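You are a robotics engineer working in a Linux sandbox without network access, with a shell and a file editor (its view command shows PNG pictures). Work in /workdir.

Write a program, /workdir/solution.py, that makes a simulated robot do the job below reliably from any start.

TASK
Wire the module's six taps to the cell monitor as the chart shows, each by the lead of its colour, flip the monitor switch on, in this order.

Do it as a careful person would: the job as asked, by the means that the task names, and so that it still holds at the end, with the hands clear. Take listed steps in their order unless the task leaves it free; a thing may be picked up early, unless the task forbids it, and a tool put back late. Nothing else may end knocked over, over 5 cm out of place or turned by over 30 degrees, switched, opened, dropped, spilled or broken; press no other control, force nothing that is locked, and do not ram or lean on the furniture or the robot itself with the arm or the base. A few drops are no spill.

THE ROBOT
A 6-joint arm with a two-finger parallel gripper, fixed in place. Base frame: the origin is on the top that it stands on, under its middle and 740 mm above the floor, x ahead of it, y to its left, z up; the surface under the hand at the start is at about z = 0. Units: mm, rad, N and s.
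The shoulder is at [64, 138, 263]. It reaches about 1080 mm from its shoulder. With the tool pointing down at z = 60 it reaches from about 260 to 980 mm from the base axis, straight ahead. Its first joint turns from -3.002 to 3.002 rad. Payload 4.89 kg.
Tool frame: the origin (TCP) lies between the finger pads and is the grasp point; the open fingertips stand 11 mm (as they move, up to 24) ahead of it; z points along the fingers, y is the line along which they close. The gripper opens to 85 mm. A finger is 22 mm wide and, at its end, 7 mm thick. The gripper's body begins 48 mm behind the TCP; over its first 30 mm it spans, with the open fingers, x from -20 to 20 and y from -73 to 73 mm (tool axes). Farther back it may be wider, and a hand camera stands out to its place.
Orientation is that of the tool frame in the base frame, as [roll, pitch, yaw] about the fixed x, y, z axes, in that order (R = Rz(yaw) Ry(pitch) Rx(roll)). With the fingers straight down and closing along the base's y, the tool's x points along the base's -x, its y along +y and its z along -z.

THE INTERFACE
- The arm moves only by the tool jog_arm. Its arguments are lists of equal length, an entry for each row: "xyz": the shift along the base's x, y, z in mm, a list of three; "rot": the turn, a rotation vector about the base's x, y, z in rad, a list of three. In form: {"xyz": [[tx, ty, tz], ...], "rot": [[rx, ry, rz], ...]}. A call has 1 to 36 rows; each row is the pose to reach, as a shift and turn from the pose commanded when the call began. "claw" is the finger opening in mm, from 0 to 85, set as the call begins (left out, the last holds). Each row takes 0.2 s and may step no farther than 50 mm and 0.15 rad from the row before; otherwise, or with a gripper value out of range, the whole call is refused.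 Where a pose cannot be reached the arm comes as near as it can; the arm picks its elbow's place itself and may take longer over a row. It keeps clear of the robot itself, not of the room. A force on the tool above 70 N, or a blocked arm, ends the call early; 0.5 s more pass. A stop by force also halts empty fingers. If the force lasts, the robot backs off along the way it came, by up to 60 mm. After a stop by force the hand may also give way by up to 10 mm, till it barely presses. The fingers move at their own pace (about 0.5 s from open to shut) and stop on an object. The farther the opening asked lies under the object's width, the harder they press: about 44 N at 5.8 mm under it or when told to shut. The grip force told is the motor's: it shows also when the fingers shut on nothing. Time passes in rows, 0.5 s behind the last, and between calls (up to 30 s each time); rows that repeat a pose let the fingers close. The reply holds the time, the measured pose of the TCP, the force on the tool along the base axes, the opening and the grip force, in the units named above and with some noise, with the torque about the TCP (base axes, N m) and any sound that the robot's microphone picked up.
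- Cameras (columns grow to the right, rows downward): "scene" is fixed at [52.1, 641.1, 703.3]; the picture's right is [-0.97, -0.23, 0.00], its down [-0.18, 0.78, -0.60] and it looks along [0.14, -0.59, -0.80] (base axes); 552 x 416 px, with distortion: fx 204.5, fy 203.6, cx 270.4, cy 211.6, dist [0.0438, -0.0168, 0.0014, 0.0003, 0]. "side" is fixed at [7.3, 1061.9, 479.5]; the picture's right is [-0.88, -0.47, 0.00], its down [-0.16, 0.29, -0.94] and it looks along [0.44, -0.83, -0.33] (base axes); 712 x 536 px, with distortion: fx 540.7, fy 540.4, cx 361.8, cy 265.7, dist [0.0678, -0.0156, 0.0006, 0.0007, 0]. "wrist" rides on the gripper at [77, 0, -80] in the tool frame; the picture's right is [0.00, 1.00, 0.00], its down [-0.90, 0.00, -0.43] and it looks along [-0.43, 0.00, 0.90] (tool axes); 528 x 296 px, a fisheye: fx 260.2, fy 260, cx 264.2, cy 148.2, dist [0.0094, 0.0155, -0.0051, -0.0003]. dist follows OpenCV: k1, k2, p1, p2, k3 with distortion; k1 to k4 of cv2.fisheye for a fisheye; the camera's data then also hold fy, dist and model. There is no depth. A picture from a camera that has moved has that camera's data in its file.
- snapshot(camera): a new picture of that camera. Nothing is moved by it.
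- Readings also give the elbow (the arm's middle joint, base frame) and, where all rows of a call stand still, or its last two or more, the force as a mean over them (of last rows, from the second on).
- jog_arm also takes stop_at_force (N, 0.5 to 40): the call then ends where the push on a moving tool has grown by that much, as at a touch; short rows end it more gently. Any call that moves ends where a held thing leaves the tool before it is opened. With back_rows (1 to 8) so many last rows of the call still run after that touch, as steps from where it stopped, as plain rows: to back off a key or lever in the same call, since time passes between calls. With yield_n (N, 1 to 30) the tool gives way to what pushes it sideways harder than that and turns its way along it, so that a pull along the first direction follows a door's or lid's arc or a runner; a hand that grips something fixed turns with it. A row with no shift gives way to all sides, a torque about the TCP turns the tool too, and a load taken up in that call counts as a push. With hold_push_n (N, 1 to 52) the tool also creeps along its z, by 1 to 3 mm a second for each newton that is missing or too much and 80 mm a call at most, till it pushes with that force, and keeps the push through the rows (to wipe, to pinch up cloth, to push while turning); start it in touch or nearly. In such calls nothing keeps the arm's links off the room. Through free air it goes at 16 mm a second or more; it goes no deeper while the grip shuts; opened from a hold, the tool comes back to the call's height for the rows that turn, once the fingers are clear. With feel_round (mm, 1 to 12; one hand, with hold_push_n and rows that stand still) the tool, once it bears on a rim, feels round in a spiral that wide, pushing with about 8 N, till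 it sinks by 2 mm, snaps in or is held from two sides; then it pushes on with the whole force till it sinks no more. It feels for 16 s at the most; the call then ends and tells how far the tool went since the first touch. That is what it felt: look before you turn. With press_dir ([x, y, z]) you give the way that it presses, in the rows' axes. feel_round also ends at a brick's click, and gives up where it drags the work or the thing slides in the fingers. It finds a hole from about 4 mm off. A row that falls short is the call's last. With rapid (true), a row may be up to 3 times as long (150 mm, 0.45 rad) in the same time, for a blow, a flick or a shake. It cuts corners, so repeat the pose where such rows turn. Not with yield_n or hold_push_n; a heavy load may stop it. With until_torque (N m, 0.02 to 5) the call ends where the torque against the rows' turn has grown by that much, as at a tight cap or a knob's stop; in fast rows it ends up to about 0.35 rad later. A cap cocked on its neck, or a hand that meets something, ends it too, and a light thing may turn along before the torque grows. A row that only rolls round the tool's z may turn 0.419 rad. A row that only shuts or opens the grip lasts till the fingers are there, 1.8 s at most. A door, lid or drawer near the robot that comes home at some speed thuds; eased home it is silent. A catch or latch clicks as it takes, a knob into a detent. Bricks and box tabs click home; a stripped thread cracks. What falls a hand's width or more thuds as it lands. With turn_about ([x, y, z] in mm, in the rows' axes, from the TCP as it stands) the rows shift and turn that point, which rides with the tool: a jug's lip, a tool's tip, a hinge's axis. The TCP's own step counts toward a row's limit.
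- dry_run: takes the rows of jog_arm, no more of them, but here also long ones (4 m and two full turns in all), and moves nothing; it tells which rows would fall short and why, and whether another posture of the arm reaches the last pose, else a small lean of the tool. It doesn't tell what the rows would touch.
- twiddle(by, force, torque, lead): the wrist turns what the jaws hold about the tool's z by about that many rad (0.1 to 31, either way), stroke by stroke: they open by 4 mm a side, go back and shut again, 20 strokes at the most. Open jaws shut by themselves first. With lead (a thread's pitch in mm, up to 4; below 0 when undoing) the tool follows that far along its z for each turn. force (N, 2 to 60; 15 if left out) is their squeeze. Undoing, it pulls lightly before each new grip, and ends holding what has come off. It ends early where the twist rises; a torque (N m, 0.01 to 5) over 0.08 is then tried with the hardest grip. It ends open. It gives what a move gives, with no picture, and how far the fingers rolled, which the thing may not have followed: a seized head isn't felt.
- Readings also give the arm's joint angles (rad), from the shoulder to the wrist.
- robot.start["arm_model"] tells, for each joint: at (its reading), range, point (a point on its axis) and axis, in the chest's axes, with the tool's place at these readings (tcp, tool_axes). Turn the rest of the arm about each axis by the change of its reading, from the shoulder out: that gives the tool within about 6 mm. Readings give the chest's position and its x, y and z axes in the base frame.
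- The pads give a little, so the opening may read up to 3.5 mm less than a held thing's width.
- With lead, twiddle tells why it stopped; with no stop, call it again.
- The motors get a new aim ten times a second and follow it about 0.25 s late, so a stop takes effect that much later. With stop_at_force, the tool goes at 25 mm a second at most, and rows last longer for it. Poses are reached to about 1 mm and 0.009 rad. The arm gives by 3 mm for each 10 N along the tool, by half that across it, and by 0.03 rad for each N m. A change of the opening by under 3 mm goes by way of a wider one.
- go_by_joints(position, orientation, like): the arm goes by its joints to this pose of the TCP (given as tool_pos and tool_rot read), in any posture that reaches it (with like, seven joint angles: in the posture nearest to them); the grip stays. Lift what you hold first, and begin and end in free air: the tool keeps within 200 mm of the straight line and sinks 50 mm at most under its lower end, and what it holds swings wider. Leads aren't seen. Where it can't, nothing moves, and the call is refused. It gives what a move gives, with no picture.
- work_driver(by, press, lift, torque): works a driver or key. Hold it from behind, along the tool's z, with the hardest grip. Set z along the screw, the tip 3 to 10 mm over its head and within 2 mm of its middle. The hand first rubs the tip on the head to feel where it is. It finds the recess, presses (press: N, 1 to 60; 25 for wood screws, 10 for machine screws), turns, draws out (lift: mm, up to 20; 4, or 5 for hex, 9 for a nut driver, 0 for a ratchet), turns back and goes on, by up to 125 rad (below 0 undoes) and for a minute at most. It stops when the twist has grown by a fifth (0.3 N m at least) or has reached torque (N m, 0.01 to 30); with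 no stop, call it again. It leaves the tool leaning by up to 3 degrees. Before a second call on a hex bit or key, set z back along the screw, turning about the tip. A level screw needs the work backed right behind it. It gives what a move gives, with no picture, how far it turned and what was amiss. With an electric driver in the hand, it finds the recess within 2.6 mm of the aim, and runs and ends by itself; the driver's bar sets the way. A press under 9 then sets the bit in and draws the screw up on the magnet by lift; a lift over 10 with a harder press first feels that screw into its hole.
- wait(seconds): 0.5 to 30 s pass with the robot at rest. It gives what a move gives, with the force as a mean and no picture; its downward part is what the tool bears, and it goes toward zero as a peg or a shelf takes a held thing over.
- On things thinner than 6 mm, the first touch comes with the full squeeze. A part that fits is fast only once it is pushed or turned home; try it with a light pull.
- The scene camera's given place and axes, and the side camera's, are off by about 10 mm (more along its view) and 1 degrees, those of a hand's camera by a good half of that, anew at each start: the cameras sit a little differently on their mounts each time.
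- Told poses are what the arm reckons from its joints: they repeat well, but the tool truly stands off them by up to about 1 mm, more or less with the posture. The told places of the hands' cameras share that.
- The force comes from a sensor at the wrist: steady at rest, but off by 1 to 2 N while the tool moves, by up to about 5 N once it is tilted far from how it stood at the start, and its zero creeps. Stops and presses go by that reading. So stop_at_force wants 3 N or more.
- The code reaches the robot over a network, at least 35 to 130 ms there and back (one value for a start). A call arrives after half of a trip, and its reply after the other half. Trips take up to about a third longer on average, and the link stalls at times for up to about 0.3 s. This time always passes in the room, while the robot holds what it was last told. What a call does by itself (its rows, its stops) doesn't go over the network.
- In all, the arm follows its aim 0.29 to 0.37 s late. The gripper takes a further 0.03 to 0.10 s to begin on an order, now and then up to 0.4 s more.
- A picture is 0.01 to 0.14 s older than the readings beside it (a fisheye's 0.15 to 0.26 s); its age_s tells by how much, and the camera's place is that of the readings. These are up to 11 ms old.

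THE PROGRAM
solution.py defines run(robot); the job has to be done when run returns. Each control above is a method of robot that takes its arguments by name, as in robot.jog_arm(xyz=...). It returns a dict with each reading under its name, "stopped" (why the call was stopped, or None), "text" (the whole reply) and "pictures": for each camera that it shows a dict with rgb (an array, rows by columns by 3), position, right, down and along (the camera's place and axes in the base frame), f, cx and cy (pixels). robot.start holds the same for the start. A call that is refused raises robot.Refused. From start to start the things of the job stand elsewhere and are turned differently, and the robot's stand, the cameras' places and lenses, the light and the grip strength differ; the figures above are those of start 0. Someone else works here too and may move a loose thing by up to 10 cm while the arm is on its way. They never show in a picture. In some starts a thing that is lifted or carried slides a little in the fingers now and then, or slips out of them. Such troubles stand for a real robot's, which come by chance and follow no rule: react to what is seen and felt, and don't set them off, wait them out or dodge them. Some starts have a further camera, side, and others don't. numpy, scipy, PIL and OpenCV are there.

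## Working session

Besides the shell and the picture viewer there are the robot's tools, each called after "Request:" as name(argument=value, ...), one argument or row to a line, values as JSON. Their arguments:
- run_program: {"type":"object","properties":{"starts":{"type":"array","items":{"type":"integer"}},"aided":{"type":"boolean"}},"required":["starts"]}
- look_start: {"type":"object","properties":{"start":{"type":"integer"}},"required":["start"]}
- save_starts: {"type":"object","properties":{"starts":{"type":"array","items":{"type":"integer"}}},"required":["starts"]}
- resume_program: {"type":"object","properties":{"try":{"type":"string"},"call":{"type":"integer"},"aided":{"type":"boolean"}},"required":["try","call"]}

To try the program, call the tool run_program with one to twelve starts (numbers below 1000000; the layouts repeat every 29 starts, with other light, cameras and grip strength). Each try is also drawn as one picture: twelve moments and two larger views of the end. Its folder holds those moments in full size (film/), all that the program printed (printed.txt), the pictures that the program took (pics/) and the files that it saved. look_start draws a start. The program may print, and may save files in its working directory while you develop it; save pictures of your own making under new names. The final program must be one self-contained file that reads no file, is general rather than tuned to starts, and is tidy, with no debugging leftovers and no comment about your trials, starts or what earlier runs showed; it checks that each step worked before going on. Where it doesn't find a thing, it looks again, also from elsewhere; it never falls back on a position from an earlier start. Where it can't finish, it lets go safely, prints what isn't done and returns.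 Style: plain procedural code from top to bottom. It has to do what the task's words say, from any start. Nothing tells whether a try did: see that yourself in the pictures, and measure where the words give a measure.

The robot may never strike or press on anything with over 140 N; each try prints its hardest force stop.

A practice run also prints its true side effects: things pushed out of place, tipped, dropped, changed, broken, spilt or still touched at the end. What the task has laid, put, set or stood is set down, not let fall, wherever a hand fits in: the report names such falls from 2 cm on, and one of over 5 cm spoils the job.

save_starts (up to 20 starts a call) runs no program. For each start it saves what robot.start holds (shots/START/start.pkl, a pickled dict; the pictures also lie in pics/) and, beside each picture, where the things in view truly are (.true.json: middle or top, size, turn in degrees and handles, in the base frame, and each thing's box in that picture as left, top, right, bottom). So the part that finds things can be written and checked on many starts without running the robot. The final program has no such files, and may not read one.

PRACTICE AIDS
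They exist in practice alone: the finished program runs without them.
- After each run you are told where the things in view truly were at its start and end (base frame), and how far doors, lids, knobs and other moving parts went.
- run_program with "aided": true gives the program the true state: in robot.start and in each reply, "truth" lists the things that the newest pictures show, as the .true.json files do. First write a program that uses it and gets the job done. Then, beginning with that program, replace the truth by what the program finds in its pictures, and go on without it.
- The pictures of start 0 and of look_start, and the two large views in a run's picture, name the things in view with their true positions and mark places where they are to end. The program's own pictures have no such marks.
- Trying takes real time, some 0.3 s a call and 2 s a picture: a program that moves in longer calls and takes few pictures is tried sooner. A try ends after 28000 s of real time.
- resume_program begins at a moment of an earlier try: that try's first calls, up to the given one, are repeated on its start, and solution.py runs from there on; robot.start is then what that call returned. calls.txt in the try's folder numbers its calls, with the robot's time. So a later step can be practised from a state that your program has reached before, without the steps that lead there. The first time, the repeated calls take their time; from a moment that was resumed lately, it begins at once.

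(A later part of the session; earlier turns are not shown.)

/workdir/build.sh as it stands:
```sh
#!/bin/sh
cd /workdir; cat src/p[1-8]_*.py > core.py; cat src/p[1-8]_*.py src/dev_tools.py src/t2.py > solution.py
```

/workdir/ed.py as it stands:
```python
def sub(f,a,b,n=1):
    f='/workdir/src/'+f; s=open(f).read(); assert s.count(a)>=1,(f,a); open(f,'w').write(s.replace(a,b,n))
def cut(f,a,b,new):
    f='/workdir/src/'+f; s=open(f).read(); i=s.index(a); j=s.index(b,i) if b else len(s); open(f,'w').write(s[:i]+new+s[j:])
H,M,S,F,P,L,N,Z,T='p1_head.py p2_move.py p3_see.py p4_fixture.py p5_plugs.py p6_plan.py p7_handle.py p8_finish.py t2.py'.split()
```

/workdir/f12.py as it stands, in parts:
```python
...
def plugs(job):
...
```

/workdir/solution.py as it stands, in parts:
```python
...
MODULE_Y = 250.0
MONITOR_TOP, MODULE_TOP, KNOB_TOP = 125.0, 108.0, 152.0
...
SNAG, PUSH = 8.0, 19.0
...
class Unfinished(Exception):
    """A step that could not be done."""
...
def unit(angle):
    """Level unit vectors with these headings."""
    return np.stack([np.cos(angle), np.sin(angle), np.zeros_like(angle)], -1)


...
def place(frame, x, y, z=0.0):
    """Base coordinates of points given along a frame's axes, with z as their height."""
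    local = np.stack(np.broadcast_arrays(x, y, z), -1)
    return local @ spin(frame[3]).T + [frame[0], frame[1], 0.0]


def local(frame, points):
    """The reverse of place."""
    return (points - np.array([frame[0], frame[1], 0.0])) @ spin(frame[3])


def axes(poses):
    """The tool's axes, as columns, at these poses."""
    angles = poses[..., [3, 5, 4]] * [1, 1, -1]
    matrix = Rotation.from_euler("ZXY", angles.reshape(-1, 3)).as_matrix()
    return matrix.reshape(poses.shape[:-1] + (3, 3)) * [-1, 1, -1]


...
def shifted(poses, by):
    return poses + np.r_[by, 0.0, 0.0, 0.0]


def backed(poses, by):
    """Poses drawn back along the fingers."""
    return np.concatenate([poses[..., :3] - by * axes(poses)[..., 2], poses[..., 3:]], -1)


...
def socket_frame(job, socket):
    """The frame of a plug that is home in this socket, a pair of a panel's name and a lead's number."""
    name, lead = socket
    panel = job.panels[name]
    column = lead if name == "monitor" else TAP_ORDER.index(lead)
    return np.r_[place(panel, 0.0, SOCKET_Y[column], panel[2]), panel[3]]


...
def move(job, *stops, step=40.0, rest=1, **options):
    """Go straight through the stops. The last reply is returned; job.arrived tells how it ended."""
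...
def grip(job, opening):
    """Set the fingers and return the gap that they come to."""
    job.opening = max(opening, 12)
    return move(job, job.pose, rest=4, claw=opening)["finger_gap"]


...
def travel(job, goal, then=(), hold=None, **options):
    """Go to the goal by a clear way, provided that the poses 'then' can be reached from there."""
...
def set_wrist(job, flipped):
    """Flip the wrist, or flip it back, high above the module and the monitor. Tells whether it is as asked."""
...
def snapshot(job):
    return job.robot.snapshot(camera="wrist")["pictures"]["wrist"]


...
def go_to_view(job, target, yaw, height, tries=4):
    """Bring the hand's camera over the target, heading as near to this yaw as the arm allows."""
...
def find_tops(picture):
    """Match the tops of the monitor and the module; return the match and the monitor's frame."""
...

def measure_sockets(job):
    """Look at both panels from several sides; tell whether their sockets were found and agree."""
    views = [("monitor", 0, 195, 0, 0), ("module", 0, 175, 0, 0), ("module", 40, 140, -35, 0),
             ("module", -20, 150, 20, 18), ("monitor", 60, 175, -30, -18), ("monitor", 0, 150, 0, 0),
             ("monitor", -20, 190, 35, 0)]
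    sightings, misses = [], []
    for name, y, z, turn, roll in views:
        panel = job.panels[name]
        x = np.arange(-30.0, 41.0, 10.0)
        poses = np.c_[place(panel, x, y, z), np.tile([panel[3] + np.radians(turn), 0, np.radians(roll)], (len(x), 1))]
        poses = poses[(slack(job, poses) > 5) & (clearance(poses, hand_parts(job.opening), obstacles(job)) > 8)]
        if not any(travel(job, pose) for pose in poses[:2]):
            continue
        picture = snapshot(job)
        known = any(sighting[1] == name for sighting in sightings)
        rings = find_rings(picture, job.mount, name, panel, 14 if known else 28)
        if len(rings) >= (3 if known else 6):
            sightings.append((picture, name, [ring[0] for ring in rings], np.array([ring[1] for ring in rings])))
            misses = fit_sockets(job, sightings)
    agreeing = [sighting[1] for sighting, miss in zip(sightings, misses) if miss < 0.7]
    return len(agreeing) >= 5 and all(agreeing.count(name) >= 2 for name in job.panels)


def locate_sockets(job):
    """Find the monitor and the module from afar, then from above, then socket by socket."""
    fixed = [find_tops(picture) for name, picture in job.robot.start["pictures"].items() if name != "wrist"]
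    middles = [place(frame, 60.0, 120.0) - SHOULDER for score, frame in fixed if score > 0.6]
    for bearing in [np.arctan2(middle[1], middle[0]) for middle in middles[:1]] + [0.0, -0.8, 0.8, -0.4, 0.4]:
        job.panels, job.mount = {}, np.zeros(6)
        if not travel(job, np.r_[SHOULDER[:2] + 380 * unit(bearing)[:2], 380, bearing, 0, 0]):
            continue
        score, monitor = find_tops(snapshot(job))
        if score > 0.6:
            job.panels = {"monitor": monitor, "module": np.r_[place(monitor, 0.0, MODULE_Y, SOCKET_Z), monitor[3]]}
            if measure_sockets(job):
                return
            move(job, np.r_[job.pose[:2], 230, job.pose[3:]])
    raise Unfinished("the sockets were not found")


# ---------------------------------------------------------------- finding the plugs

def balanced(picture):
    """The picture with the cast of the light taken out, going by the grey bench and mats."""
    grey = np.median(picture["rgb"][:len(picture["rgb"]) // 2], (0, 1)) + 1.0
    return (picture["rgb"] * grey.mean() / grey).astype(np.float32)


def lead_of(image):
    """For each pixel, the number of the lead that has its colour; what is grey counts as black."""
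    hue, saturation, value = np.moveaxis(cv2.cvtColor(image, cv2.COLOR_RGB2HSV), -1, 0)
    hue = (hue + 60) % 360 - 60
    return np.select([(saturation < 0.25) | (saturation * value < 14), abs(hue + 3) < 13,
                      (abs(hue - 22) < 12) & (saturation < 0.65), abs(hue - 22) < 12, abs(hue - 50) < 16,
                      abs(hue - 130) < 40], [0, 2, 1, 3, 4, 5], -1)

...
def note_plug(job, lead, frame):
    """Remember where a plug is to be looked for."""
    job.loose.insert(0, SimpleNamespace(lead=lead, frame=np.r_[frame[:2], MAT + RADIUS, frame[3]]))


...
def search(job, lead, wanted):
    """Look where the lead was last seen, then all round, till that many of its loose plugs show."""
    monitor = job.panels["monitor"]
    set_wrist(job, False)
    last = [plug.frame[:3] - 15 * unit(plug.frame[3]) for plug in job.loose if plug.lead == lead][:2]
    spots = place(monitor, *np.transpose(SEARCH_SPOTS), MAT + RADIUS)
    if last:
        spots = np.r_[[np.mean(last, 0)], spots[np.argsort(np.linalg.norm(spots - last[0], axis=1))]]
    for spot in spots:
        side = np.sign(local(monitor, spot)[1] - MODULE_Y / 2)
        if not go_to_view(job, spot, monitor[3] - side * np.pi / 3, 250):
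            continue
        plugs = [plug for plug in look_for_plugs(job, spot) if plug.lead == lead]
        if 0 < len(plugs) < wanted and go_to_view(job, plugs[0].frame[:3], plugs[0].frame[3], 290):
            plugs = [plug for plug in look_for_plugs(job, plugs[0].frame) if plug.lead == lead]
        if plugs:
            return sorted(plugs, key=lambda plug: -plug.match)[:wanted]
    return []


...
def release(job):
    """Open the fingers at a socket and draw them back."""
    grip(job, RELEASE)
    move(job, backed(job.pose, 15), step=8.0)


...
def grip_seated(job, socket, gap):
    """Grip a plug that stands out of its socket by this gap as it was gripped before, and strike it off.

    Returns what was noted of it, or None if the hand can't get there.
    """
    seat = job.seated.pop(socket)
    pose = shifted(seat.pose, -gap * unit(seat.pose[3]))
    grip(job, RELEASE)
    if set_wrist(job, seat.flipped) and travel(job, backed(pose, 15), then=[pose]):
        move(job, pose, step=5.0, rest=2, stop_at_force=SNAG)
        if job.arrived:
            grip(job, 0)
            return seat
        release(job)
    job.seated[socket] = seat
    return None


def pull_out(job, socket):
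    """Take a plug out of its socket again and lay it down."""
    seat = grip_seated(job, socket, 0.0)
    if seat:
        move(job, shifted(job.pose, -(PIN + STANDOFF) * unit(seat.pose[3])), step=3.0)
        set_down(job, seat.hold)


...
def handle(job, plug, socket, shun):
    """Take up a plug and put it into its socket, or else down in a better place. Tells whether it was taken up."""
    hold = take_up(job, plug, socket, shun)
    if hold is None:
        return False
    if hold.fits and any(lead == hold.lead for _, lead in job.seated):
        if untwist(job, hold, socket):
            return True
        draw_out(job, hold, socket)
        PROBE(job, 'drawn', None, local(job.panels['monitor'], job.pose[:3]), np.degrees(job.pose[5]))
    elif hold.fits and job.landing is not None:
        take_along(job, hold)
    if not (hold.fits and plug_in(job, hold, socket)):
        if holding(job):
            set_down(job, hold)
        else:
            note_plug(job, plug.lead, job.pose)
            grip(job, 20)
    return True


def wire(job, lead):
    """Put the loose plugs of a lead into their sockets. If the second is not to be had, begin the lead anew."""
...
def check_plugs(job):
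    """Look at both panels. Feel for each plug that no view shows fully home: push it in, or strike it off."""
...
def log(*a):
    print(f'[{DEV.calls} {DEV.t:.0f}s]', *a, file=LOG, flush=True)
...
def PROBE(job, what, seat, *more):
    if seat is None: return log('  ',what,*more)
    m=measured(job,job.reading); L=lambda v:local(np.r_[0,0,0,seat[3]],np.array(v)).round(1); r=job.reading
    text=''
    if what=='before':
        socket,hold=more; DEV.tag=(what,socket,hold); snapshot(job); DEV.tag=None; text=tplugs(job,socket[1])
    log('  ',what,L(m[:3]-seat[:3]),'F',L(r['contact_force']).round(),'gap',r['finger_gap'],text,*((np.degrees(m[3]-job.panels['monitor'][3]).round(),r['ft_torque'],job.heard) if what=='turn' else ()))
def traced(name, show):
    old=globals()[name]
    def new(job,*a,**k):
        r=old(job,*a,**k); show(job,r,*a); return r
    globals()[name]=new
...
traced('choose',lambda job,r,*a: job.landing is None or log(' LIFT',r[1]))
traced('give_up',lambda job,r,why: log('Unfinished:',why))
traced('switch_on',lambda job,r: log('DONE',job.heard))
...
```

```bash
cd /workdir; python - <<'E'
from ed import *
sub(H,'''def axes(poses):''','''def carried(frame, old, new):
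    """A frame or pose that has gone along with another frame from old to new."""
    return np.r_[place(new, *local(old, frame[:3])), frame[3] + new[3] - old[3], frame[4:]]


def axes(poses):''')
sub(F,'''def measure_sockets(job):
    """Look at both panels from several sides; tell whether their sockets were found and agree."""''','''def measure_sockets(job, names):
    """Look at these panels from several sides; tell whether their sockets were found and agree."""''')
sub(F,'''    for name, y, z, turn, roll in views:
''','''    for name, y, z, turn, roll in [view for view in views if view[0] in names]:
''')
sub(F,'''    return len(agreeing) >= 5 and all(agreeing.count(name) >= 2 for name in job.panels)''','''    return len(agreeing) > 2 * len(names) and all(agreeing.count(name) >= 2 for name in names)''')
sub(F,'''            if measure_sockets(job):''','''            if measure_sockets(job, list(job.panels)):''')
sub(F,'''    raise Unfinished("the sockets were not found")
''','''    raise Unfinished("the sockets were not found")


def follow_sockets(job):
    """Find the monitor anew. If it was shifted, so were the module, which is on the same plate, and the plugs."""
    panels, mount = job.panels, job.mount
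    old = new = panels["monitor"]
    if set_wrist(job, False) and go_to_view(job, place(old, 60.0, MODULE_Y / 2, MONITOR_TOP), old[3], 340):
        score, rough = find_tops(snapshot(job))
        job.panels = {name: carried(panel, old, rough) for name, panel in panels.items()}
        if score > 0.6 and measure_sockets(job, ["monitor"]):
            if np.linalg.norm((job.panels["monitor"] - old) * [1, 1, 0, MODULE_Y]) > 2.5:
                new = job.panels["monitor"]
        PROBE(job, 'follow', None, score, (rough - old) * [1, 1, 1, 57.3], (job.panels["monitor"] - old) * [1, 1, 1, 57.3], new is not old)
    job.panels, job.mount = {name: carried(panel, old, new) for name, panel in panels.items()}, mount
    for seat in job.seated.values():
        seat.pose = carried(seat.pose, old, new)
''')
sub(N,'''            note_plug(job, plug.lead, job.pose)
            grip(job, 20)
    return True''','''            note_plug(job, plug.lead, job.pose)
            grip(job, 20)
        if hold.fits:
            follow_sockets(job)
    return True''')
sub(Z,'''    set_wrist(job, False)
    doubtful =''','''    follow_sockets(job)
    doubtful =''')
E
cat > x11.py <<'E'
def test(job):
    job.seated = {s: SimpleNamespace(pose=np.r_[socket_frame(job, s), 0, 0], hold=None, flipped=False) for s in job.seated}
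    log('seated', list(job.seated))
    note_plug(job, 3, np.r_[place(job.panels['monitor'], -9., -354.), 0])
    follow_sockets(job)
    wire(job, 3); wire(job, 4)
    for socket, by in ((('module', 3), 3.5), (('monitor', 4), 2.0)):
        seat = grip_seated(job, socket, 0.0); log('gripped', bool(seat), job.reading['finger_gap'])
        move(job, shifted(job.pose, -(by + 1.5) * unit(seat.pose[3])), step=2.0, rest=3); release(job); job.seated[socket] = seat
    check_plugs(job); log('checked', len(job.seated))
    pull_out(job, ('module', 4))
    wire(job, 4)
    check_plugs(job); log('checked', len(job.seated))
E
sed -n 105,116p runs/033_start98/log.txt | cut -c1-160; python mkres.py 033_start98 296 x11.py; python -c "import ast;ast.parse(open('solution.py').read())"
```

```text
[282 497s]    worked [-18.4   4.3  10.3] F [-21.  -1.   2.] gap 11.2 
[283 499s]    worked [-18.4   4.3  10.5] F [-19.   0.  -3.] gap 11.2 
[284 500s]    worked [-18.2   4.   11.7] F [-19.  -2.  -5.] gap 11.2 
[285 502s]    worked [-18.2   3.7  13.5] F [-19.  -2.  -5.] gap 11.2 
[286 504s]    worked [-18.2   3.6  15.3] F [-20.  -2.  -5.] gap 11.2 
[287 506s]    worked [-17.9   3.5  16.8] F [-20.  -2.  -6.] gap 11.2 
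[288 507s]    worked [-18.    3.7  18.8] F [-19.  -2.  -6.] gap 11.2 
[289 510s]  plug_in ('module', 3) False roll 0
[296 528s]  set_down [  -9.3 -354.3  -74.5]
[299 533s] search orange [([-2.0, -348.6, -73.0], 0.9)] truth 
[303 541s]  hover ([-3.1, -349.1, -74.2], 0.9, 'd', 22, 'ypr', [0.0, 0.0, 0.0], 'cost', 1.9, '', '')
[305 546s]    ground 8.1 9.7
```

Request:
resume_program(
  try="033_start98",
  call=296,
)

```text
start 98: the program ran to its end; ended at 1098 s after 292 calls; force stops 3, the hardest at 103 N; side effects: sl pallet is still touched; picture: runs/038_start98/film.png
truly, at the start (base frame, mm): black lead middle [231.0, 723.0, 10.0]; black plug middle [213.0, 586.0, 14.0], turned -179.0 degrees; black plug middle [253.0, 586.0, 14.0], turned -179.0 degrees; brown lead middle [375.0, 725.0, 10.0]; brown plug middle [357.0, 587.0, 14.0], turned -179.0 degrees; brown plug middle [397.0, 588.0, 14.0], turned -179.0 degrees; red lead middle [303.0, 724.0, 10.0]; red plug middle [285.0, 587.0, 14.0], turned -179.0 degrees; red plug middle [325.0, 587.0, 14.0], turned -179.0 degrees; orange lead middle [307.0, -165.0, 10.0]; orange plug middle [289.0, -28.0, 14.0], turned -1.0 degrees; orange plug middle [329.0, -29.0, 14.0], turned -1.0 degrees; yellow lead middle [235.0, -164.0, 10.0]; yellow plug middle [217.0, -27.0, 14.0], turned -1.0 degrees; yellow plug middle [257.0, -28.0, 14.0], turned -1.0 degrees; green lead middle [379.0, -167.0, 10.0]
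truly, at the end (base frame, mm): black lead middle [204.0, 328.0, 20.0]; black plug middle [328.0, 202.0, 50.0], turned -86.0 degrees; black plug middle [311.0, 451.0, 50.0], turned -86.0 degrees; brown lead middle [215.0, 250.0, 23.0]; brown plug middle [330.0, 168.0, 50.0], turned 93.0 degrees; brown plug middle [317.0, 349.0, 50.0], turned -85.0 degrees; red lead middle [244.0, 270.0, 36.0]; red plug middle [333.0, 134.0, 50.0], turned -87.0 degrees; red plug middle [313.0, 417.0, 50.0], turned -85.0 degrees; orange lead middle [245.0, 229.0, 38.0]; orange plug middle [319.0, 315.0, 50.0], turned 94.0 degrees; orange plug middle [333.0, 100.0, 50.0], turned -86.0 degrees; yellow lead middle [237.0, 228.0, 38.0]; yellow plug middle [338.0, 66.0, 50.0], turned -86.0 degrees; yellow plug middle [316.0, 383.0, 50.0], turned 88.0 degrees; green lead middle [378.0, -173.0, 10.0]
```

```bash
cd /workdir; cut -c1-190 runs/038_start98/log.txt | grep -v -e ground -e before -e pushed | head -90
```

```text
[296 0s] seated [('module', 0), ('monitor', 0), ('module', 1), ('monitor', 1), ('module', 2), ('monitor', 2), ('monitor', 3)]
[311 545s]    follow 0.7848715 [ 12.67 -27.17   0.34   3.6 ] [  6.03 -32.09   0.44   3.32] True
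[314 548s] search orange [([-26.6, -315.3, -76.3], 0.9)] truth 
[318 556s]  hover ([-27.9, -315.6, -78.2], 0.91, 'd', 22, 'ypr', [0.0, 0.0, 0.0], 'cost', 1.9, '', '')
[323 566s]  take_up True gap 11.2
[326 600s]    drawn [-148.88  377.16   95.  ] 0.0
[333 613s]    home -19.3
[335 616s]  plug_in ('module', 3) True roll 0
[341 626s] search yellow [([-95.3, -133.2, 85.4], 0.89), ([-136.0, -130.5, 86.0], 0.88)] truth 
[341 626s]  LIFT ('module', 4)
[347 640s]  hover ([-96.3, -133.8, 84.3], 0.86, 'd', 10, 'ypr', [0.0, 45.0, 0.0], 'cost', 4.6, 'FETCH', '')
[354 652s]  take_up True gap 11.7
[361 673s]  set_down [ -39.6 -320.4   24.3]
[364 677s] search yellow [([-32.6, -326.9, -10.5], 0.88), ([-136.6, -129.8, 85.4], 0.86)] truth 
[364 677s]  LIFT ('module', 4)
[368 684s]  hover ([-34.5, -327.3, -13.6], 0.87, 'd', 22, 'ypr', [0.0, 0.0, 0.0], 'cost', 0.8, '', '')
[375 697s]  take_up True gap 11.2
[377 724s]    aloft [  77.4  -393.08  680.  ] [-9.78  0.    0.  ] True
[380 763s]    aloft [ 27.19 532.57 675.98] [ 3.7  0.  30. ] True
[391 785s]    felt [-10.9   0.9   3.2] F [-2.  0. -1.] gap 11.2 
[393 787s]    worked [-8.4  0.8  2.5] F [-15.  -0.   2.] gap 11.2 
[394 789s]    worked [-8.   0.8  1.6] F [-18.  -2.   5.] gap 11.2 
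[395 790s]    worked [-8.   0.9  0.2] F [-17.  -1.   8.] gap 11.2 
[396 792s]    worked [-6.2  0.8 -2.2] F [-16.  -1.   5.] gap 11.2 
[397 794s]    worked [-1.3  0.8 -3.6] F [-10.  -1.   4.] gap 11.2 
[398 796s]    home -18.9
[400 799s]  plug_in ('module', 4) True roll 0
[403 803s] search yellow [([-39.7, 458.8, 56.6], 0.86)] truth 
[407 811s]  hover ([-39.2, 461.2, 59.0], 0.87, 'd', 22, 'ypr', [0.0, 7.0, 0.0], 'cost', 6.4, '', '')
[415 825s]  take_up True gap 11.7
[415 825s]    drawn [-51.31 441.46  62.87] 0.40859854167369375
[421 840s]    home -18.8
[423 843s]  plug_in ('monitor', 4) True roll 50
[428 853s] gripped True 11.7
[436 868s] gripped True 11.7
[454 891s]    follow 0.79605675 [6.65 4.93 0.34 0.28] [0.27 0.11 0.24 0.66] True
[457 893s]    contrast [0.25, 0.5, 0.0, 2.5, -0.25]
[460 896s]    contrast [2.25]
[463 899s]    contrast [3.5]
[466 902s]    contrast [1.0, 0.75, 0.5, 0.75, 0.75]
[469 907s]     ['stopped in row 11: the force on the tool passed its limit at 103 N (the readings are from ']
[469 907s]    no route [ -2.2 -17.    0. ] [64.66  0.08  0.    0.  ]
[469 907s] checked 10
[475 918s]     ['heard: pop']
[479 927s]  set_down [-58.2 428.7  -7.5]
[479 927s]  pull_out ('module', 4) False
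[497 946s] search yellow [([-13.5, 281.2, 46.0], 0.66)] truth 
[503 956s]  hover ([-11.3, 276.5, 31.3], 0.84, 'd', 52, 'ypr', [-20.0, 12.0, 0.0], 'cost', 5.3, 'FETCH', '')
[510 968s]  take_up True gap 1.6
[517 987s]  set_down [-98.8 276.   11.3]
[520 991s] search yellow [([-98.3, 283.7, 18.4], 0.56)] truth 
[532 1008s]  hover ([-99.5, 275.7, -1.2], 0.84, 'd', 22, 'ypr', [0.0, 0.0, 0.0], 'cost', 0.7, '', '')
[539 1022s]  take_up True gap 11.2
[541 1028s]    drawn [-148.88  343.16   95.  ] 0.0
[548 1050s]    felt [-9.1  0.1  4.2] F [-2. -1. -1.] gap 11.2 
[550 1053s]    worked [-8.   0.6  4.4] F [-17.  -0.   4.] gap 11.2 
[551 1055s]    worked [-6.8  0.9  3.9] F [-18.  -2.   7.] gap 11.2 
[552 1056s]    worked [-6.1  0.7  3. ] F [-19.  -2.   9.] gap 11.2 
[553 1058s]    worked [-5.8  0.8 -0. ] F [-19.   0.   7.] gap 11.2 
[554 1060s]    worked [-4.3  0.7 -2.1] F [-17.  -1.   6.] gap 11.2 
[555 1061s]    worked [ 0.8  0.7 -3.9] F [-12.  -2.   6.] gap 11.2 
[556 1063s]    home -16.3
[558 1066s]  plug_in ('module', 4) True roll 0
[573 1082s]    follow 0.79743254 [ 6.38  4.81  0.34 -0.38] [-0.09 -0.88  0.31 -0.35] False
[576 1085s]    contrast [0.0, 0.5, -0.75, -0.5, 2.25]
[579 1087s]    contrast [2.25]
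[582 1090s]    contrast [3.25]
[585 1093s]    contrast [1.0, -0.25, -0.25, 0.75, 0.25]
[588 1098s]     ['stopped in row 11: the force on the tool passed its limit at 90 N (the readings are from a']
[588 1098s]    no route [ -2.2 -17.    0. ] [64.66  0.08  0.    0.  ]
[588 1098s] checked 10
```

```bash
cd /workdir; python - <<'E'
from ed import *
sub(F,'[1, 1, 0, MODULE_Y]) > 2.5','[1, 1, 0, 100]) > 2.5')
sub(N,'travel(job, backed(pose, 15), then=[pose]):','travel(job, backed(pose, 15), then=[pose], stop_at_force=2 * SNAG):')
sub(T,"traced('give_up'","traced('grip_seated',lambda job,r,s,gap: log(' REGRIP',s,gap,bool(r),job.reading['finger_gap']))\ntraced('untwist',lambda job,r,*a: r and log(' UNTWIST'))\ntraced('give_up'")
E
./build.sh; python -c "import ast;ast.parse(open('solution.py').read())"; rm -rf src_039; cp -r src src_039
```

```text
(no output)
```

Request:
run_program(
  starts=[122,124,125,126,127,129,130,131,132,136,141,144],
)

```text
start 122: the program ran to its end; ended at 850 s after 407 calls; force stops 1, the hardest at 70 N; side effects: none; picture: runs/039_start122/film.png
truly, at the start (base frame, mm): black lead middle [602.0, 262.0, 10.0]; black plug middle [491.0, 180.0, 14.0], turned 135.0 degrees; black plug middle [519.0, 151.0, 14.0], turned 135.0 degrees; brown lead middle [704.0, 161.0, 10.0]; brown plug middle [593.0, 78.0, 14.0], turned 135.0 degrees; brown plug middle [621.0, 50.0, 14.0], turned 135.0 degrees; red lead middle [653.0, 211.0, 10.0]; red plug middle [542.0, 129.0, 14.0], turned 135.0 degrees; red plug middle [570.0, 100.0, 14.0], turned 135.0 degrees; orange lead middle [36.0, -405.0, 10.0]; orange plug middle [119.0, -294.0, 14.0], turned -45.0 degrees; orange plug middle [147.0, -322.0, 14.0], turned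 -45.0 degrees; yellow lead middle [-15.0, -354.0, 10.0]; yellow plug middle [68.0, -243.0, 14.0], turned -45.0 degrees; yellow plug middle [96.0, -272.0, 14.0], turned -45.0 degrees; green lead middle [87.0, -456.0, 10.0]
truly, at the end (base frame, mm): black lead middle [325.0, 51.0, 21.0]; black plug middle [318.0, -122.0, 50.0], turned -135.0 degrees; black plug middle [494.0, 55.0, 50.0], turned -135.0 degrees; brown lead middle [280.0, -4.0, 28.0]; brown plug middle [294.0, -146.0, 50.0], turned 43.0 degrees; brown plug middle [422.0, -17.0, 50.0], turned -134.0 degrees; red lead middle [312.0, -12.0, 33.0]; red plug middle [270.0, -170.0, 50.0], turned -136.0 degrees; red plug middle [470.0, 31.0, 50.0], turned -134.0 degrees; orange lead middle [295.0, -24.0, 34.0]; orange plug middle [398.0, -41.0, 50.0], turned 44.0 degrees; orange plug middle [246.0, -194.0, 50.0], turned -135.0 degrees; yellow lead middle [278.0, -50.0, 42.0]; yellow plug middle [222.0, -218.0, 50.0], turned 45.0 degrees; yellow plug middle [446.0, 7.0, 50.0], turned -134.0 degrees; green lead middle [210.0, -69.0, 34.0]
All six leads are plugged in, and the monitor is on.

start 124: the program ran to its end; ended at 1029 s after 535 calls; force stops 1, the hardest at 70 N; side effects: none; picture: runs/039_start124/film.png
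truly, at the start (base frame, mm): black lead middle [593.0, 293.0, 10.0]; black plug middle [493.0, 197.0, 14.0], turned 142.0 degrees; black plug middle [525.0, 173.0, 14.0], turned 142.0 degrees; brown lead middle [707.0, 205.0, 10.0]; brown plug middle [606.0, 109.0, 14.0], turned 142.0 degrees; brown plug middle [638.0, 84.0, 14.0], turned 142.0 degrees; red lead middle [650.0, 249.0, 10.0]; red plug middle [550.0, 153.0, 14.0], turned 142.0 degrees; red plug middle [581.0, 128.0, 14.0], turned 142.0 degrees; orange lead middle [33.0, -401.0, 10.0]; orange plug middle [117.0, -291.0, 14.0], turned -46.0 degrees; orange plug middle [145.0, -320.0, 14.0], turned -46.0 degrees; yellow lead middle [-17.0, -350.0, 10.0]; yellow plug middle [66.0, -240.0, 14.0], turned -46.0 degrees; yellow plug middle [94.0, -268.0, 14.0], turned -46.0 degrees; green lead middle [83.0, -453.0, 10.0]
truly, at the end (base frame, mm): black lead middle [342.0, 13.0, 28.0]; black plug middle [314.0, -124.0, 50.0], turned -136.0 degrees; black plug middle [492.0, 51.0, 50.0], turned -135.0 degrees; brown lead middle [273.0, -5.0, 21.0]; brown plug middle [419.0, -21.0, 50.0], turned -135.0 degrees; brown plug middle [289.0, -147.0, 50.0], turned -136.0 degrees; red lead middle [288.0, -1.0, 22.0]; red plug middle [265.0, -171.0, 50.0], turned -136.0 degrees; red plug middle [468.0, 27.0, 50.0], turned -135.0 degrees; orange lead middle [263.0, -33.0, 48.0]; orange plug middle [395.0, -44.0, 50.0], turned 44.0 degrees; orange plug middle [240.0, -195.0, 50.0], turned -135.0 degrees; yellow lead middle [275.0, -36.0, 33.0]; yellow plug middle [216.0, -219.0, 50.0], turned 43.0 degrees; yellow plug middle [443.0, 3.0, 50.0], turned -135.0 degrees; green lead middle [211.0, -61.0, 47.0]
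All six leads are plugged in, and the monitor is on.

start 125: the program ran to its end; ended at 1062 s after 510 calls; force stops 0; side effects: none; picture: runs/039_start125/film.png
truly, at the start (base frame, mm): black lead middle [617.0, 277.0, 10.0]; black plug middle [502.0, 198.0, 14.0], turned 133.0 degrees; black plug middle [529.0, 169.0, 14.0], turned 133.0 degrees; brown lead middle [714.0, 171.0, 10.0]; brown plug middle [600.0, 93.0, 14.0], turned 133.0 degrees; brown plug middle [627.0, 63.0, 14.0], turned 133.0 degrees; red lead middle [666.0, 224.0, 10.0]; red plug middle [551.0, 145.0, 14.0], turned 133.0 degrees; red plug middle [578.0, 116.0, 14.0], turned 133.0 degrees; orange lead middle [36.0, -405.0, 10.0]; orange plug middle [119.0, -294.0, 14.0], turned -45.0 degrees; orange plug middle [147.0, -322.0, 14.0], turned -45.0 degrees; yellow lead middle [-15.0, -354.0, 10.0]; yellow plug middle [68.0, -243.0, 14.0], turned -45.0 degrees; yellow plug middle [96.0, -272.0, 14.0], turned -45.0 degrees; green lead middle [87.0, -456.0, 10.0]
truly, at the end (base frame, mm): black lead middle [329.0, 26.0, 22.0]; black plug middle [327.0, -136.0, 50.0], turned -135.0 degrees; black plug middle [504.0, 40.0, 50.0], turned -135.0 degrees; brown lead middle [290.0, -23.0, 27.0]; brown plug middle [304.0, -160.0, 50.0], turned -136.0 degrees; brown plug middle [432.0, -32.0, 50.0], turned -134.0 degrees; red lead middle [295.0, -15.0, 33.0]; red plug middle [279.0, -184.0, 50.0], turned -135.0 degrees; red plug middle [480.0, 16.0, 50.0], turned -135.0 degrees; orange lead middle [288.0, -43.0, 33.0]; orange plug middle [408.0, -56.0, 50.0], turned 45.0 degrees; orange plug middle [255.0, -209.0, 50.0], turned -135.0 degrees; yellow lead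 middle [287.0, -64.0, 43.0]; yellow plug middle [231.0, -233.0, 50.0], turned 45.0 degrees; yellow plug middle [456.0, -8.0, 50.0], turned -135.0 degrees; green lead middle [218.0, -80.0, 28.0]
All six leads are plugged in, and the monitor is on.

start 126: the program ran to its end; ended at 1264 s after 644 calls; force stops 0; side effects: none; picture: runs/039_start126/film.png
truly, at the start (base frame, mm): black lead middle [621.0, 291.0, 10.0]; black plug middle [509.0, 208.0, 14.0], turned 135.0 degrees; black plug middle [538.0, 180.0, 14.0], turned 135.0 degrees; brown lead middle [722.0, 188.0, 10.0]; brown plug middle [611.0, 106.0, 14.0], turned 135.0 degrees; brown plug middle [639.0, 78.0, 14.0], turned 135.0 degrees; red lead middle [672.0, 239.0, 10.0]; red plug middle [560.0, 157.0, 14.0], turned 135.0 degrees; red plug middle [588.0, 129.0, 14.0], turned 135.0 degrees; orange lead middle [36.0, -405.0, 10.0]; orange plug middle [119.0, -294.0, 14.0], turned -45.0 degrees; orange plug middle [147.0, -323.0, 14.0], turned -45.0 degrees; yellow lead middle [-15.0, -354.0, 10.0]; yellow plug middle [68.0, -243.0, 14.0], turned -45.0 degrees; yellow plug middle [96.0, -272.0, 14.0], turned -45.0 degrees; green lead middle [87.0, -456.0, 10.0]
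truly, at the end (base frame, mm): black lead middle [310.0, 49.0, 21.0]; black plug middle [309.0, -123.0, 50.0], turned -133.0 degrees; black plug middle [480.0, 59.0, 50.0], turned -133.0 degrees; brown lead middle [268.0, -8.0, 28.0]; brown plug middle [286.0, -148.0, 50.0], turned 44.0 degrees; brown plug middle [410.0, -16.0, 50.0], turned -132.0 degrees; red lead middle [300.0, -15.0, 32.0]; red plug middle [262.0, -173.0, 50.0], turned -134.0 degrees; red plug middle [456.0, 34.0, 50.0], turned -132.0 degrees; orange lead middle [275.0, -27.0, 33.0]; orange plug middle [387.0, -40.0, 50.0], turned 46.0 degrees; orange plug middle [239.0, -198.0, 50.0], turned -134.0 degrees; yellow lead middle [268.0, -53.0, 42.0]; yellow plug middle [216.0, -222.0, 50.0], turned 47.0 degrees; yellow plug middle [433.0, 9.0, 50.0], turned -133.0 degrees; green lead middle [199.0, -76.0, 35.0]
All six leads are plugged in, and the monitor is on.

start 127: the program ran to its end; ended at 1004 s after 491 calls; force stops 0; side effects: none; picture: runs/039_start127/film.png
truly, at the start (base frame, mm): black lead middle [231.0, 723.0, 10.0]; black plug middle [212.0, 586.0, 14.0], turned -179.0 degrees; black plug middle [252.0, 586.0, 14.0], turned -179.0 degrees; brown lead middle [375.0, 725.0, 10.0]; brown plug middle [356.0, 588.0, 14.0], turned -179.0 degrees; brown plug middle [396.0, 588.0, 14.0], turned -179.0 degrees; red lead middle [303.0, 724.0, 10.0]; red plug middle [284.0, 587.0, 14.0], turned -179.0 degrees; red plug middle [324.0, 587.0, 14.0], turned -179.0 degrees; orange lead middle [307.0, -165.0, 10.0]; orange plug middle [289.0, -28.0, 14.0], turned -1.0 degrees; orange plug middle [329.0, -29.0, 14.0], turned -1.0 degrees; yellow lead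 middle [235.0, -164.0, 10.0]; yellow plug middle [217.0, -27.0, 14.0], turned -1.0 degrees; yellow plug middle [257.0, -27.0, 14.0], turned -1.0 degrees; green lead middle [379.0, -166.0, 10.0]
truly, at the end (base frame, mm): black lead middle [213.0, 371.0, 21.0]; black plug middle [328.0, 235.0, 50.0], turned -90.0 degrees; black plug middle [328.0, 485.0, 50.0], turned -90.0 degrees; brown lead middle [219.0, 290.0, 26.0]; brown plug middle [328.0, 201.0, 50.0], turned 89.0 degrees; brown plug middle [328.0, 383.0, 50.0], turned -89.0 degrees; red lead middle [249.0, 310.0, 32.0]; red plug middle [328.0, 167.0, 50.0], turned -91.0 degrees; red plug middle [328.0, 451.0, 50.0], turned -89.0 degrees; orange lead middle [277.0, 295.0, 45.0]; orange plug middle [328.0, 349.0, 50.0], turned -89.0 degrees; orange plug middle [328.0, 133.0, 50.0], turned -91.0 degrees; yellow lead middle [230.0, 273.0, 31.0]; yellow plug middle [328.0, 100.0, 50.0], turned -91.0 degrees; yellow plug middle [328.0, 417.0, 50.0], turned -90.0 degrees; green lead middle [236.0, 190.0, 32.0]
All six leads are plugged in, and the monitor is on.

start 129: the program ran to its end; ended at 1697 s after 812 calls; force stops 0; side effects: none; picture: runs/039_start129/film.png
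truly, at the start (base frame, mm): black lead middle [223.0, 721.0, 10.0]; black plug middle [206.0, 583.0, 14.0], turned -179.0 degrees; black plug middle [246.0, 584.0, 14.0], turned -179.0 degrees; brown lead middle [367.0, 724.0, 10.0]; brown plug middle [350.0, 587.0, 14.0], turned -179.0 degrees; brown plug middle [390.0, 588.0, 14.0], turned -179.0 degrees; red lead middle [295.0, 723.0, 10.0]; red plug middle [278.0, 585.0, 14.0], turned -179.0 degrees; red plug middle [318.0, 586.0, 14.0], turned -179.0 degrees; orange lead middle [312.0, -161.0, 10.0]; orange plug middle [292.0, -24.0, 14.0], turned 0.0 degrees; orange plug middle [332.0, -24.0, 14.0], turned 0.0 degrees; yellow lead middle [240.0, -161.0, 10.0]; yellow plug middle [220.0, -24.0, 14.0], turned 0.0 degrees; yellow plug middle [260.0, -24.0, 14.0], turned 0.0 degrees; green lead middle [384.0, -161.0, 10.0]
truly, at the end (base frame, mm): black lead middle [213.0, 369.0, 21.0]; black plug middle [329.0, 234.0, 50.0], turned -90.0 degrees; black plug middle [328.0, 484.0, 50.0], turned -90.0 degrees; brown lead middle [219.0, 289.0, 28.0]; brown plug middle [329.0, 201.0, 50.0], turned 90.0 degrees; brown plug middle [328.0, 382.0, 50.0], turned -89.0 degrees; red lead middle [248.0, 308.0, 35.0]; red plug middle [329.0, 167.0, 50.0], turned -91.0 degrees; red plug middle [328.0, 450.0, 50.0], turned -89.0 degrees; orange lead middle [287.0, 229.0, 48.0]; orange plug middle [328.0, 348.0, 50.0], turned -89.0 degrees; orange plug middle [329.0, 133.0, 50.0], turned -90.0 degrees; yellow lead middle [232.0, 267.0, 30.0]; yellow plug middle [329.0, 99.0, 50.0], turned -91.0 degrees; yellow plug middle [328.0, 416.0, 50.0], turned -89.0 degrees; green lead middle [249.0, 181.0, 32.0]
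All six leads are plugged in, and the monitor is on.

start 130: the program ran to its end; ended at 1031 s after 515 calls; force stops 0; side effects: none; picture: runs/039_start130/film.png
truly, at the start (base frame, mm): black lead middle [618.0, 293.0, 10.0]; black plug middle [507.0, 210.0, 14.0], turned 135.0 degrees; black plug middle [536.0, 182.0, 14.0], turned 135.0 degrees; brown lead middle [720.0, 192.0, 10.0]; brown plug middle [610.0, 109.0, 14.0], turned 135.0 degrees; brown plug middle [638.0, 80.0, 14.0], turned 135.0 degrees; red lead middle [670.0, 242.0, 10.0]; red plug middle [559.0, 159.0, 14.0], turned 135.0 degrees; red plug middle [587.0, 131.0, 14.0], turned 135.0 degrees; orange lead middle [36.0, -405.0, 10.0]; orange plug middle [119.0, -294.0, 14.0], turned -45.0 degrees; orange plug middle [147.0, -323.0, 14.0], turned -45.0 degrees; yellow lead middle [-15.0, -354.0, 10.0]; yellow plug middle [68.0, -243.0, 14.0], turned -45.0 degrees; yellow plug middle [96.0, -272.0, 14.0], turned -45.0 degrees; green lead middle [87.0, -456.0, 10.0]
truly, at the end (base frame, mm): black lead middle [310.0, 47.0, 22.0]; black plug middle [312.0, -125.0, 50.0], turned -133.0 degrees; black plug middle [481.0, 58.0, 50.0], turned -132.0 degrees; brown lead middle [269.0, -9.0, 29.0]; brown plug middle [289.0, -150.0, 50.0], turned 45.0 degrees; brown plug middle [412.0, -17.0, 50.0], turned -132.0 degrees; red lead middle [301.0, -16.0, 33.0]; red plug middle [266.0, -175.0, 50.0], turned -133.0 degrees; red plug middle [457.0, 33.0, 50.0], turned -132.0 degrees; orange lead middle [272.0, -32.0, 39.0]; orange plug middle [389.0, -41.0, 50.0], turned 46.0 degrees; orange plug middle [242.0, -201.0, 50.0], turned -133.0 degrees; yellow lead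 middle [262.0, -40.0, 42.0]; yellow plug middle [220.0, -225.0, 50.0], turned -134.0 degrees; yellow plug middle [435.0, 8.0, 50.0], turned -132.0 degrees; green lead middle [201.0, -70.0, 47.0]
All six leads are plugged in, and the monitor is on.

start 131: the program ran to its end; ended at 1229 s after 622 calls; force stops 0; side effects: none; picture: runs/039_start131/film.png
truly, at the start (base frame, mm): black lead middle [621.0, 278.0, 10.0]; black plug middle [501.0, 209.0, 14.0], turned 128.0 degrees; black plug middle [526.0, 177.0, 14.0], turned 128.0 degrees; brown lead middle [711.0, 165.0, 10.0]; brown plug middle [590.0, 96.0, 14.0], turned 128.0 degrees; brown plug middle [615.0, 64.0, 14.0], turned 128.0 degrees; red lead middle [666.0, 221.0, 10.0]; red plug middle [546.0, 152.0, 14.0], turned 128.0 degrees; red plug middle [571.0, 121.0, 14.0], turned 128.0 degrees; orange lead middle [36.0, -405.0, 10.0]; orange plug middle [119.0, -294.0, 14.0], turned -45.0 degrees; orange plug middle [147.0, -322.0, 14.0], turned -45.0 degrees; yellow lead middle [-15.0, -354.0, 10.0]; yellow plug middle [68.0, -243.0, 14.0], turned -45.0 degrees; yellow plug middle [96.0, -272.0, 14.0], turned -45.0 degrees; green lead middle [87.0, -456.0, 10.0]
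truly, at the end (base frame, mm): black lead middle [341.0, 37.0, 20.0]; black plug middle [332.0, -135.0, 50.0], turned -136.0 degrees; black plug middle [511.0, 39.0, 50.0], turned -135.0 degrees; brown lead middle [291.0, -32.0, 27.0]; brown plug middle [308.0, -159.0, 50.0], turned -137.0 degrees; brown plug middle [438.0, -32.0, 50.0], turned -135.0 degrees; red lead middle [308.0, -2.0, 28.0]; red plug middle [283.0, -183.0, 50.0], turned -136.0 degrees; red plug middle [486.0, 15.0, 50.0], turned -135.0 degrees; orange lead middle [288.0, -47.0, 38.0]; orange plug middle [414.0, -56.0, 50.0], turned 42.0 degrees; orange plug middle [259.0, -207.0, 50.0], turned -136.0 degrees; yellow lead middle [286.0, -38.0, 33.0]; yellow plug middle [235.0, -230.0, 50.0], turned -136.0 degrees; yellow plug middle [462.0, -8.0, 50.0], turned -135.0 degrees; green lead middle [221.0, -83.0, 32.0]
All six leads are plugged in, and the monitor is on.

start 132: the program ran to its end; ended at 1118 s after 553 calls; force stops 0; side effects: none; picture: runs/039_start132/film.png
truly, at the start (base frame, mm): black lead middle [617.0, 279.0, 10.0]; black plug middle [500.0, 204.0, 14.0], turned 131.0 degrees; black plug middle [526.0, 174.0, 14.0], turned 131.0 degrees; brown lead middle [711.0, 170.0, 10.0]; brown plug middle [594.0, 95.0, 14.0], turned 131.0 degrees; brown plug middle [620.0, 65.0, 14.0], turned 131.0 degrees; red lead middle [664.0, 224.0, 10.0]; red plug middle [547.0, 150.0, 14.0], turned 131.0 degrees; red plug middle [573.0, 119.0, 14.0], turned 131.0 degrees; orange lead middle [36.0, -405.0, 10.0]; orange plug middle [119.0, -294.0, 14.0], turned -45.0 degrees; orange plug middle [147.0, -322.0, 14.0], turned -45.0 degrees; yellow lead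 middle [-15.0, -354.0, 10.0]; yellow plug middle [68.0, -243.0, 14.0], turned -45.0 degrees; yellow plug middle [96.0, -272.0, 14.0], turned -45.0 degrees; green lead middle [87.0, -456.0, 10.0]
truly, at the end (base frame, mm): black lead middle [323.0, 48.0, 19.0]; black plug middle [312.0, -119.0, 50.0], turned -136.0 degrees; black plug middle [490.0, 56.0, 50.0], turned -135.0 degrees; brown lead middle [273.0, -2.0, 25.0]; brown plug middle [288.0, -143.0, 50.0], turned 43.0 degrees; brown plug middle [417.0, -15.0, 50.0], turned -135.0 degrees; red lead middle [291.0, 13.0, 26.0]; red plug middle [264.0, -167.0, 50.0], turned -136.0 degrees; red plug middle [466.0, 32.0, 50.0], turned -135.0 degrees; orange lead middle [280.0, -22.0, 32.0]; orange plug middle [393.0, -39.0, 50.0], turned 43.0 degrees; orange plug middle [239.0, -191.0, 50.0], turned -135.0 degrees; yellow lead middle [276.0, -41.0, 43.0]; yellow plug middle [215.0, -214.0, 50.0], turned -136.0 degrees; yellow plug middle [441.0, 8.0, 50.0], turned -135.0 degrees; green lead middle [205.0, -62.0, 33.0]
All six leads are plugged in, and the monitor is on.

start 136: the program ran to its end; ended at 1080 s after 546 calls; force stops 0; side effects: none; picture: runs/039_start136/film.png
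truly, at the start (base frame, mm): black lead middle [602.0, 268.0, 10.0]; black plug middle [492.0, 183.0, 14.0], turned 136.0 degrees; black plug middle [521.0, 155.0, 14.0], turned 136.0 degrees; brown lead middle [705.0, 168.0, 10.0]; brown plug middle [595.0, 83.0, 14.0], turned 136.0 degrees; brown plug middle [624.0, 55.0, 14.0], turned 136.0 degrees; red lead middle [653.0, 218.0, 10.0]; red plug middle [544.0, 133.0, 14.0], turned 136.0 degrees; red plug middle [572.0, 105.0, 14.0], turned 136.0 degrees; orange lead middle [36.0, -405.0, 10.0]; orange plug middle [119.0, -294.0, 14.0], turned -45.0 degrees; orange plug middle [147.0, -322.0, 14.0], turned -45.0 degrees; yellow lead middle [-15.0, -354.0, 10.0]; yellow plug middle [68.0, -243.0, 14.0], turned -45.0 degrees; yellow plug middle [96.0, -272.0, 14.0], turned -45.0 degrees; green lead middle [87.0, -456.0, 10.0]
truly, at the end (base frame, mm): black lead middle [335.0, 36.0, 19.0]; black plug middle [327.0, -136.0, 50.0], turned -136.0 degrees; black plug middle [504.0, 40.0, 50.0], turned -135.0 degrees; brown lead middle [288.0, -28.0, 25.0]; brown plug middle [304.0, -160.0, 50.0], turned -136.0 degrees; brown plug middle [432.0, -32.0, 50.0], turned -134.0 degrees; red lead middle [324.0, -31.0, 35.0]; red plug middle [280.0, -184.0, 50.0], turned -136.0 degrees; red plug middle [480.0, 16.0, 50.0], turned -134.0 degrees; orange lead middle [266.0, -52.0, 35.0]; orange plug middle [408.0, -56.0, 50.0], turned 46.0 degrees; orange plug middle [255.0, -209.0, 50.0], turned -135.0 degrees; yellow lead middle [277.0, -46.0, 32.0]; yellow plug middle [231.0, -233.0, 50.0], turned -135.0 degrees; yellow plug middle [456.0, -8.0, 50.0], turned -134.0 degrees; green lead middle [228.0, -74.0, 29.0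]
All six leads are plugged in, and the monitor is on.

start 141: the program ran to its end; ended at 857 s after 434 calls; force stops 0; side effects: none; picture: runs/039_start141/film.png
truly, at the start (base frame, mm): black lead middle [608.0, 280.0, 10.0]; black plug middle [504.0, 189.0, 14.0], turned 139.0 degrees; black plug middle [534.0, 163.0, 14.0], turned 139.0 degrees; brown lead middle [717.0, 186.0, 10.0]; brown plug middle [613.0, 95.0, 14.0], turned 139.0 degrees; brown plug middle [643.0, 69.0, 14.0], turned 139.0 degrees; red lead middle [663.0, 233.0, 10.0]; red plug middle [558.0, 142.0, 14.0], turned 139.0 degrees; red plug middle [589.0, 116.0, 14.0], turned 139.0 degrees; orange lead middle [36.0, -405.0, 10.0]; orange plug middle [119.0, -294.0, 14.0], turned -45.0 degrees; orange plug middle [147.0, -322.0, 14.0], turned -45.0 degrees; yellow lead middle [-15.0, -354.0, 10.0]; yellow plug middle [68.0, -243.0, 14.0], turned -45.0 degrees; yellow plug middle [96.0, -272.0, 14.0], turned -45.0 degrees; green lead middle [87.0, -456.0, 10.0]
truly, at the end (base frame, mm): black lead middle [315.0, 50.0, 21.0]; black plug middle [310.0, -122.0, 50.0], turned -135.0 degrees; black plug middle [485.0, 55.0, 50.0], turned -134.0 degrees; brown lead middle [272.0, -5.0, 27.0]; brown plug middle [286.0, -147.0, 50.0], turned 42.0 degrees; brown plug middle [414.0, -17.0, 50.0], turned -134.0 degrees; red lead middle [304.0, -13.0, 31.0]; red plug middle [262.0, -171.0, 50.0], turned -135.0 degrees; red plug middle [461.0, 31.0, 50.0], turned -134.0 degrees; orange lead middle [284.0, -26.0, 34.0]; orange plug middle [390.0, -41.0, 50.0], turned 43.0 degrees; orange plug middle [238.0, -195.0, 50.0], turned -134.0 degrees; yellow lead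 middle [266.0, -51.0, 40.0]; yellow plug middle [214.0, -219.0, 50.0], turned 45.0 degrees; yellow plug middle [438.0, 7.0, 50.0], turned -134.0 degrees; green lead middle [252.0, -61.0, 46.0]
All six leads are plugged in, and the monitor is on.

start 144: the program ran to its end; ended at 1296 s after 654 calls; force stops 0; side effects: none; picture: runs/039_start144/film.png
truly, at the start (base frame, mm): black lead middle [617.0, 285.0, 10.0]; black plug middle [503.0, 205.0, 14.0], turned 134.0 degrees; black plug middle [531.0, 176.0, 14.0], turned 133.0 degrees; brown lead middle [716.0, 181.0, 10.0]; brown plug middle [603.0, 101.0, 14.0], turned 134.0 degrees; brown plug middle [630.0, 72.0, 14.0], turned 133.0 degrees; red lead middle [666.0, 233.0, 10.0]; red plug middle [553.0, 153.0, 14.0], turned 134.0 degrees; red plug middle [581.0, 124.0, 14.0], turned 133.0 degrees; orange lead middle [25.0, -399.0, 10.0]; orange plug middle [113.0, -292.0, 14.0], turned -48.0 degrees; orange plug middle [140.0, -322.0, 14.0], turned -48.0 degrees; yellow lead middle [-23.0, -345.0, 10.0]; yellow plug middle [65.0, -239.0, 14.0], turned -48.0 degrees; yellow plug middle [91.0, -268.0, 14.0], turned -48.0 degrees; green lead middle [73.0, -452.0, 10.0]
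truly, at the end (base frame, mm): black lead middle [334.0, 29.0, 21.0]; black plug middle [327.0, -136.0, 50.0], turned -135.0 degrees; black plug middle [504.0, 40.0, 50.0], turned -135.0 degrees; brown lead middle [289.0, -26.0, 25.0]; brown plug middle [303.0, -160.0, 50.0], turned -136.0 degrees; brown plug middle [432.0, -32.0, 50.0], turned -134.0 degrees; red lead middle [298.0, -11.0, 25.0]; red plug middle [279.0, -184.0, 50.0], turned -136.0 degrees; red plug middle [480.0, 16.0, 50.0], turned -135.0 degrees; orange lead middle [264.0, -58.0, 32.0]; orange plug middle [408.0, -56.0, 50.0], turned 45.0 degrees; orange plug middle [255.0, -208.0, 50.0], turned -135.0 degrees; yellow lead middle [289.0, -66.0, 44.0]; yellow plug middle [231.0, -232.0, 50.0], turned 46.0 degrees; yellow plug middle [456.0, -8.0, 50.0], turned 45.0 degrees; green lead middle [218.0, -82.0, 33.0]
All six leads are plugged in, and the monitor is on.
```

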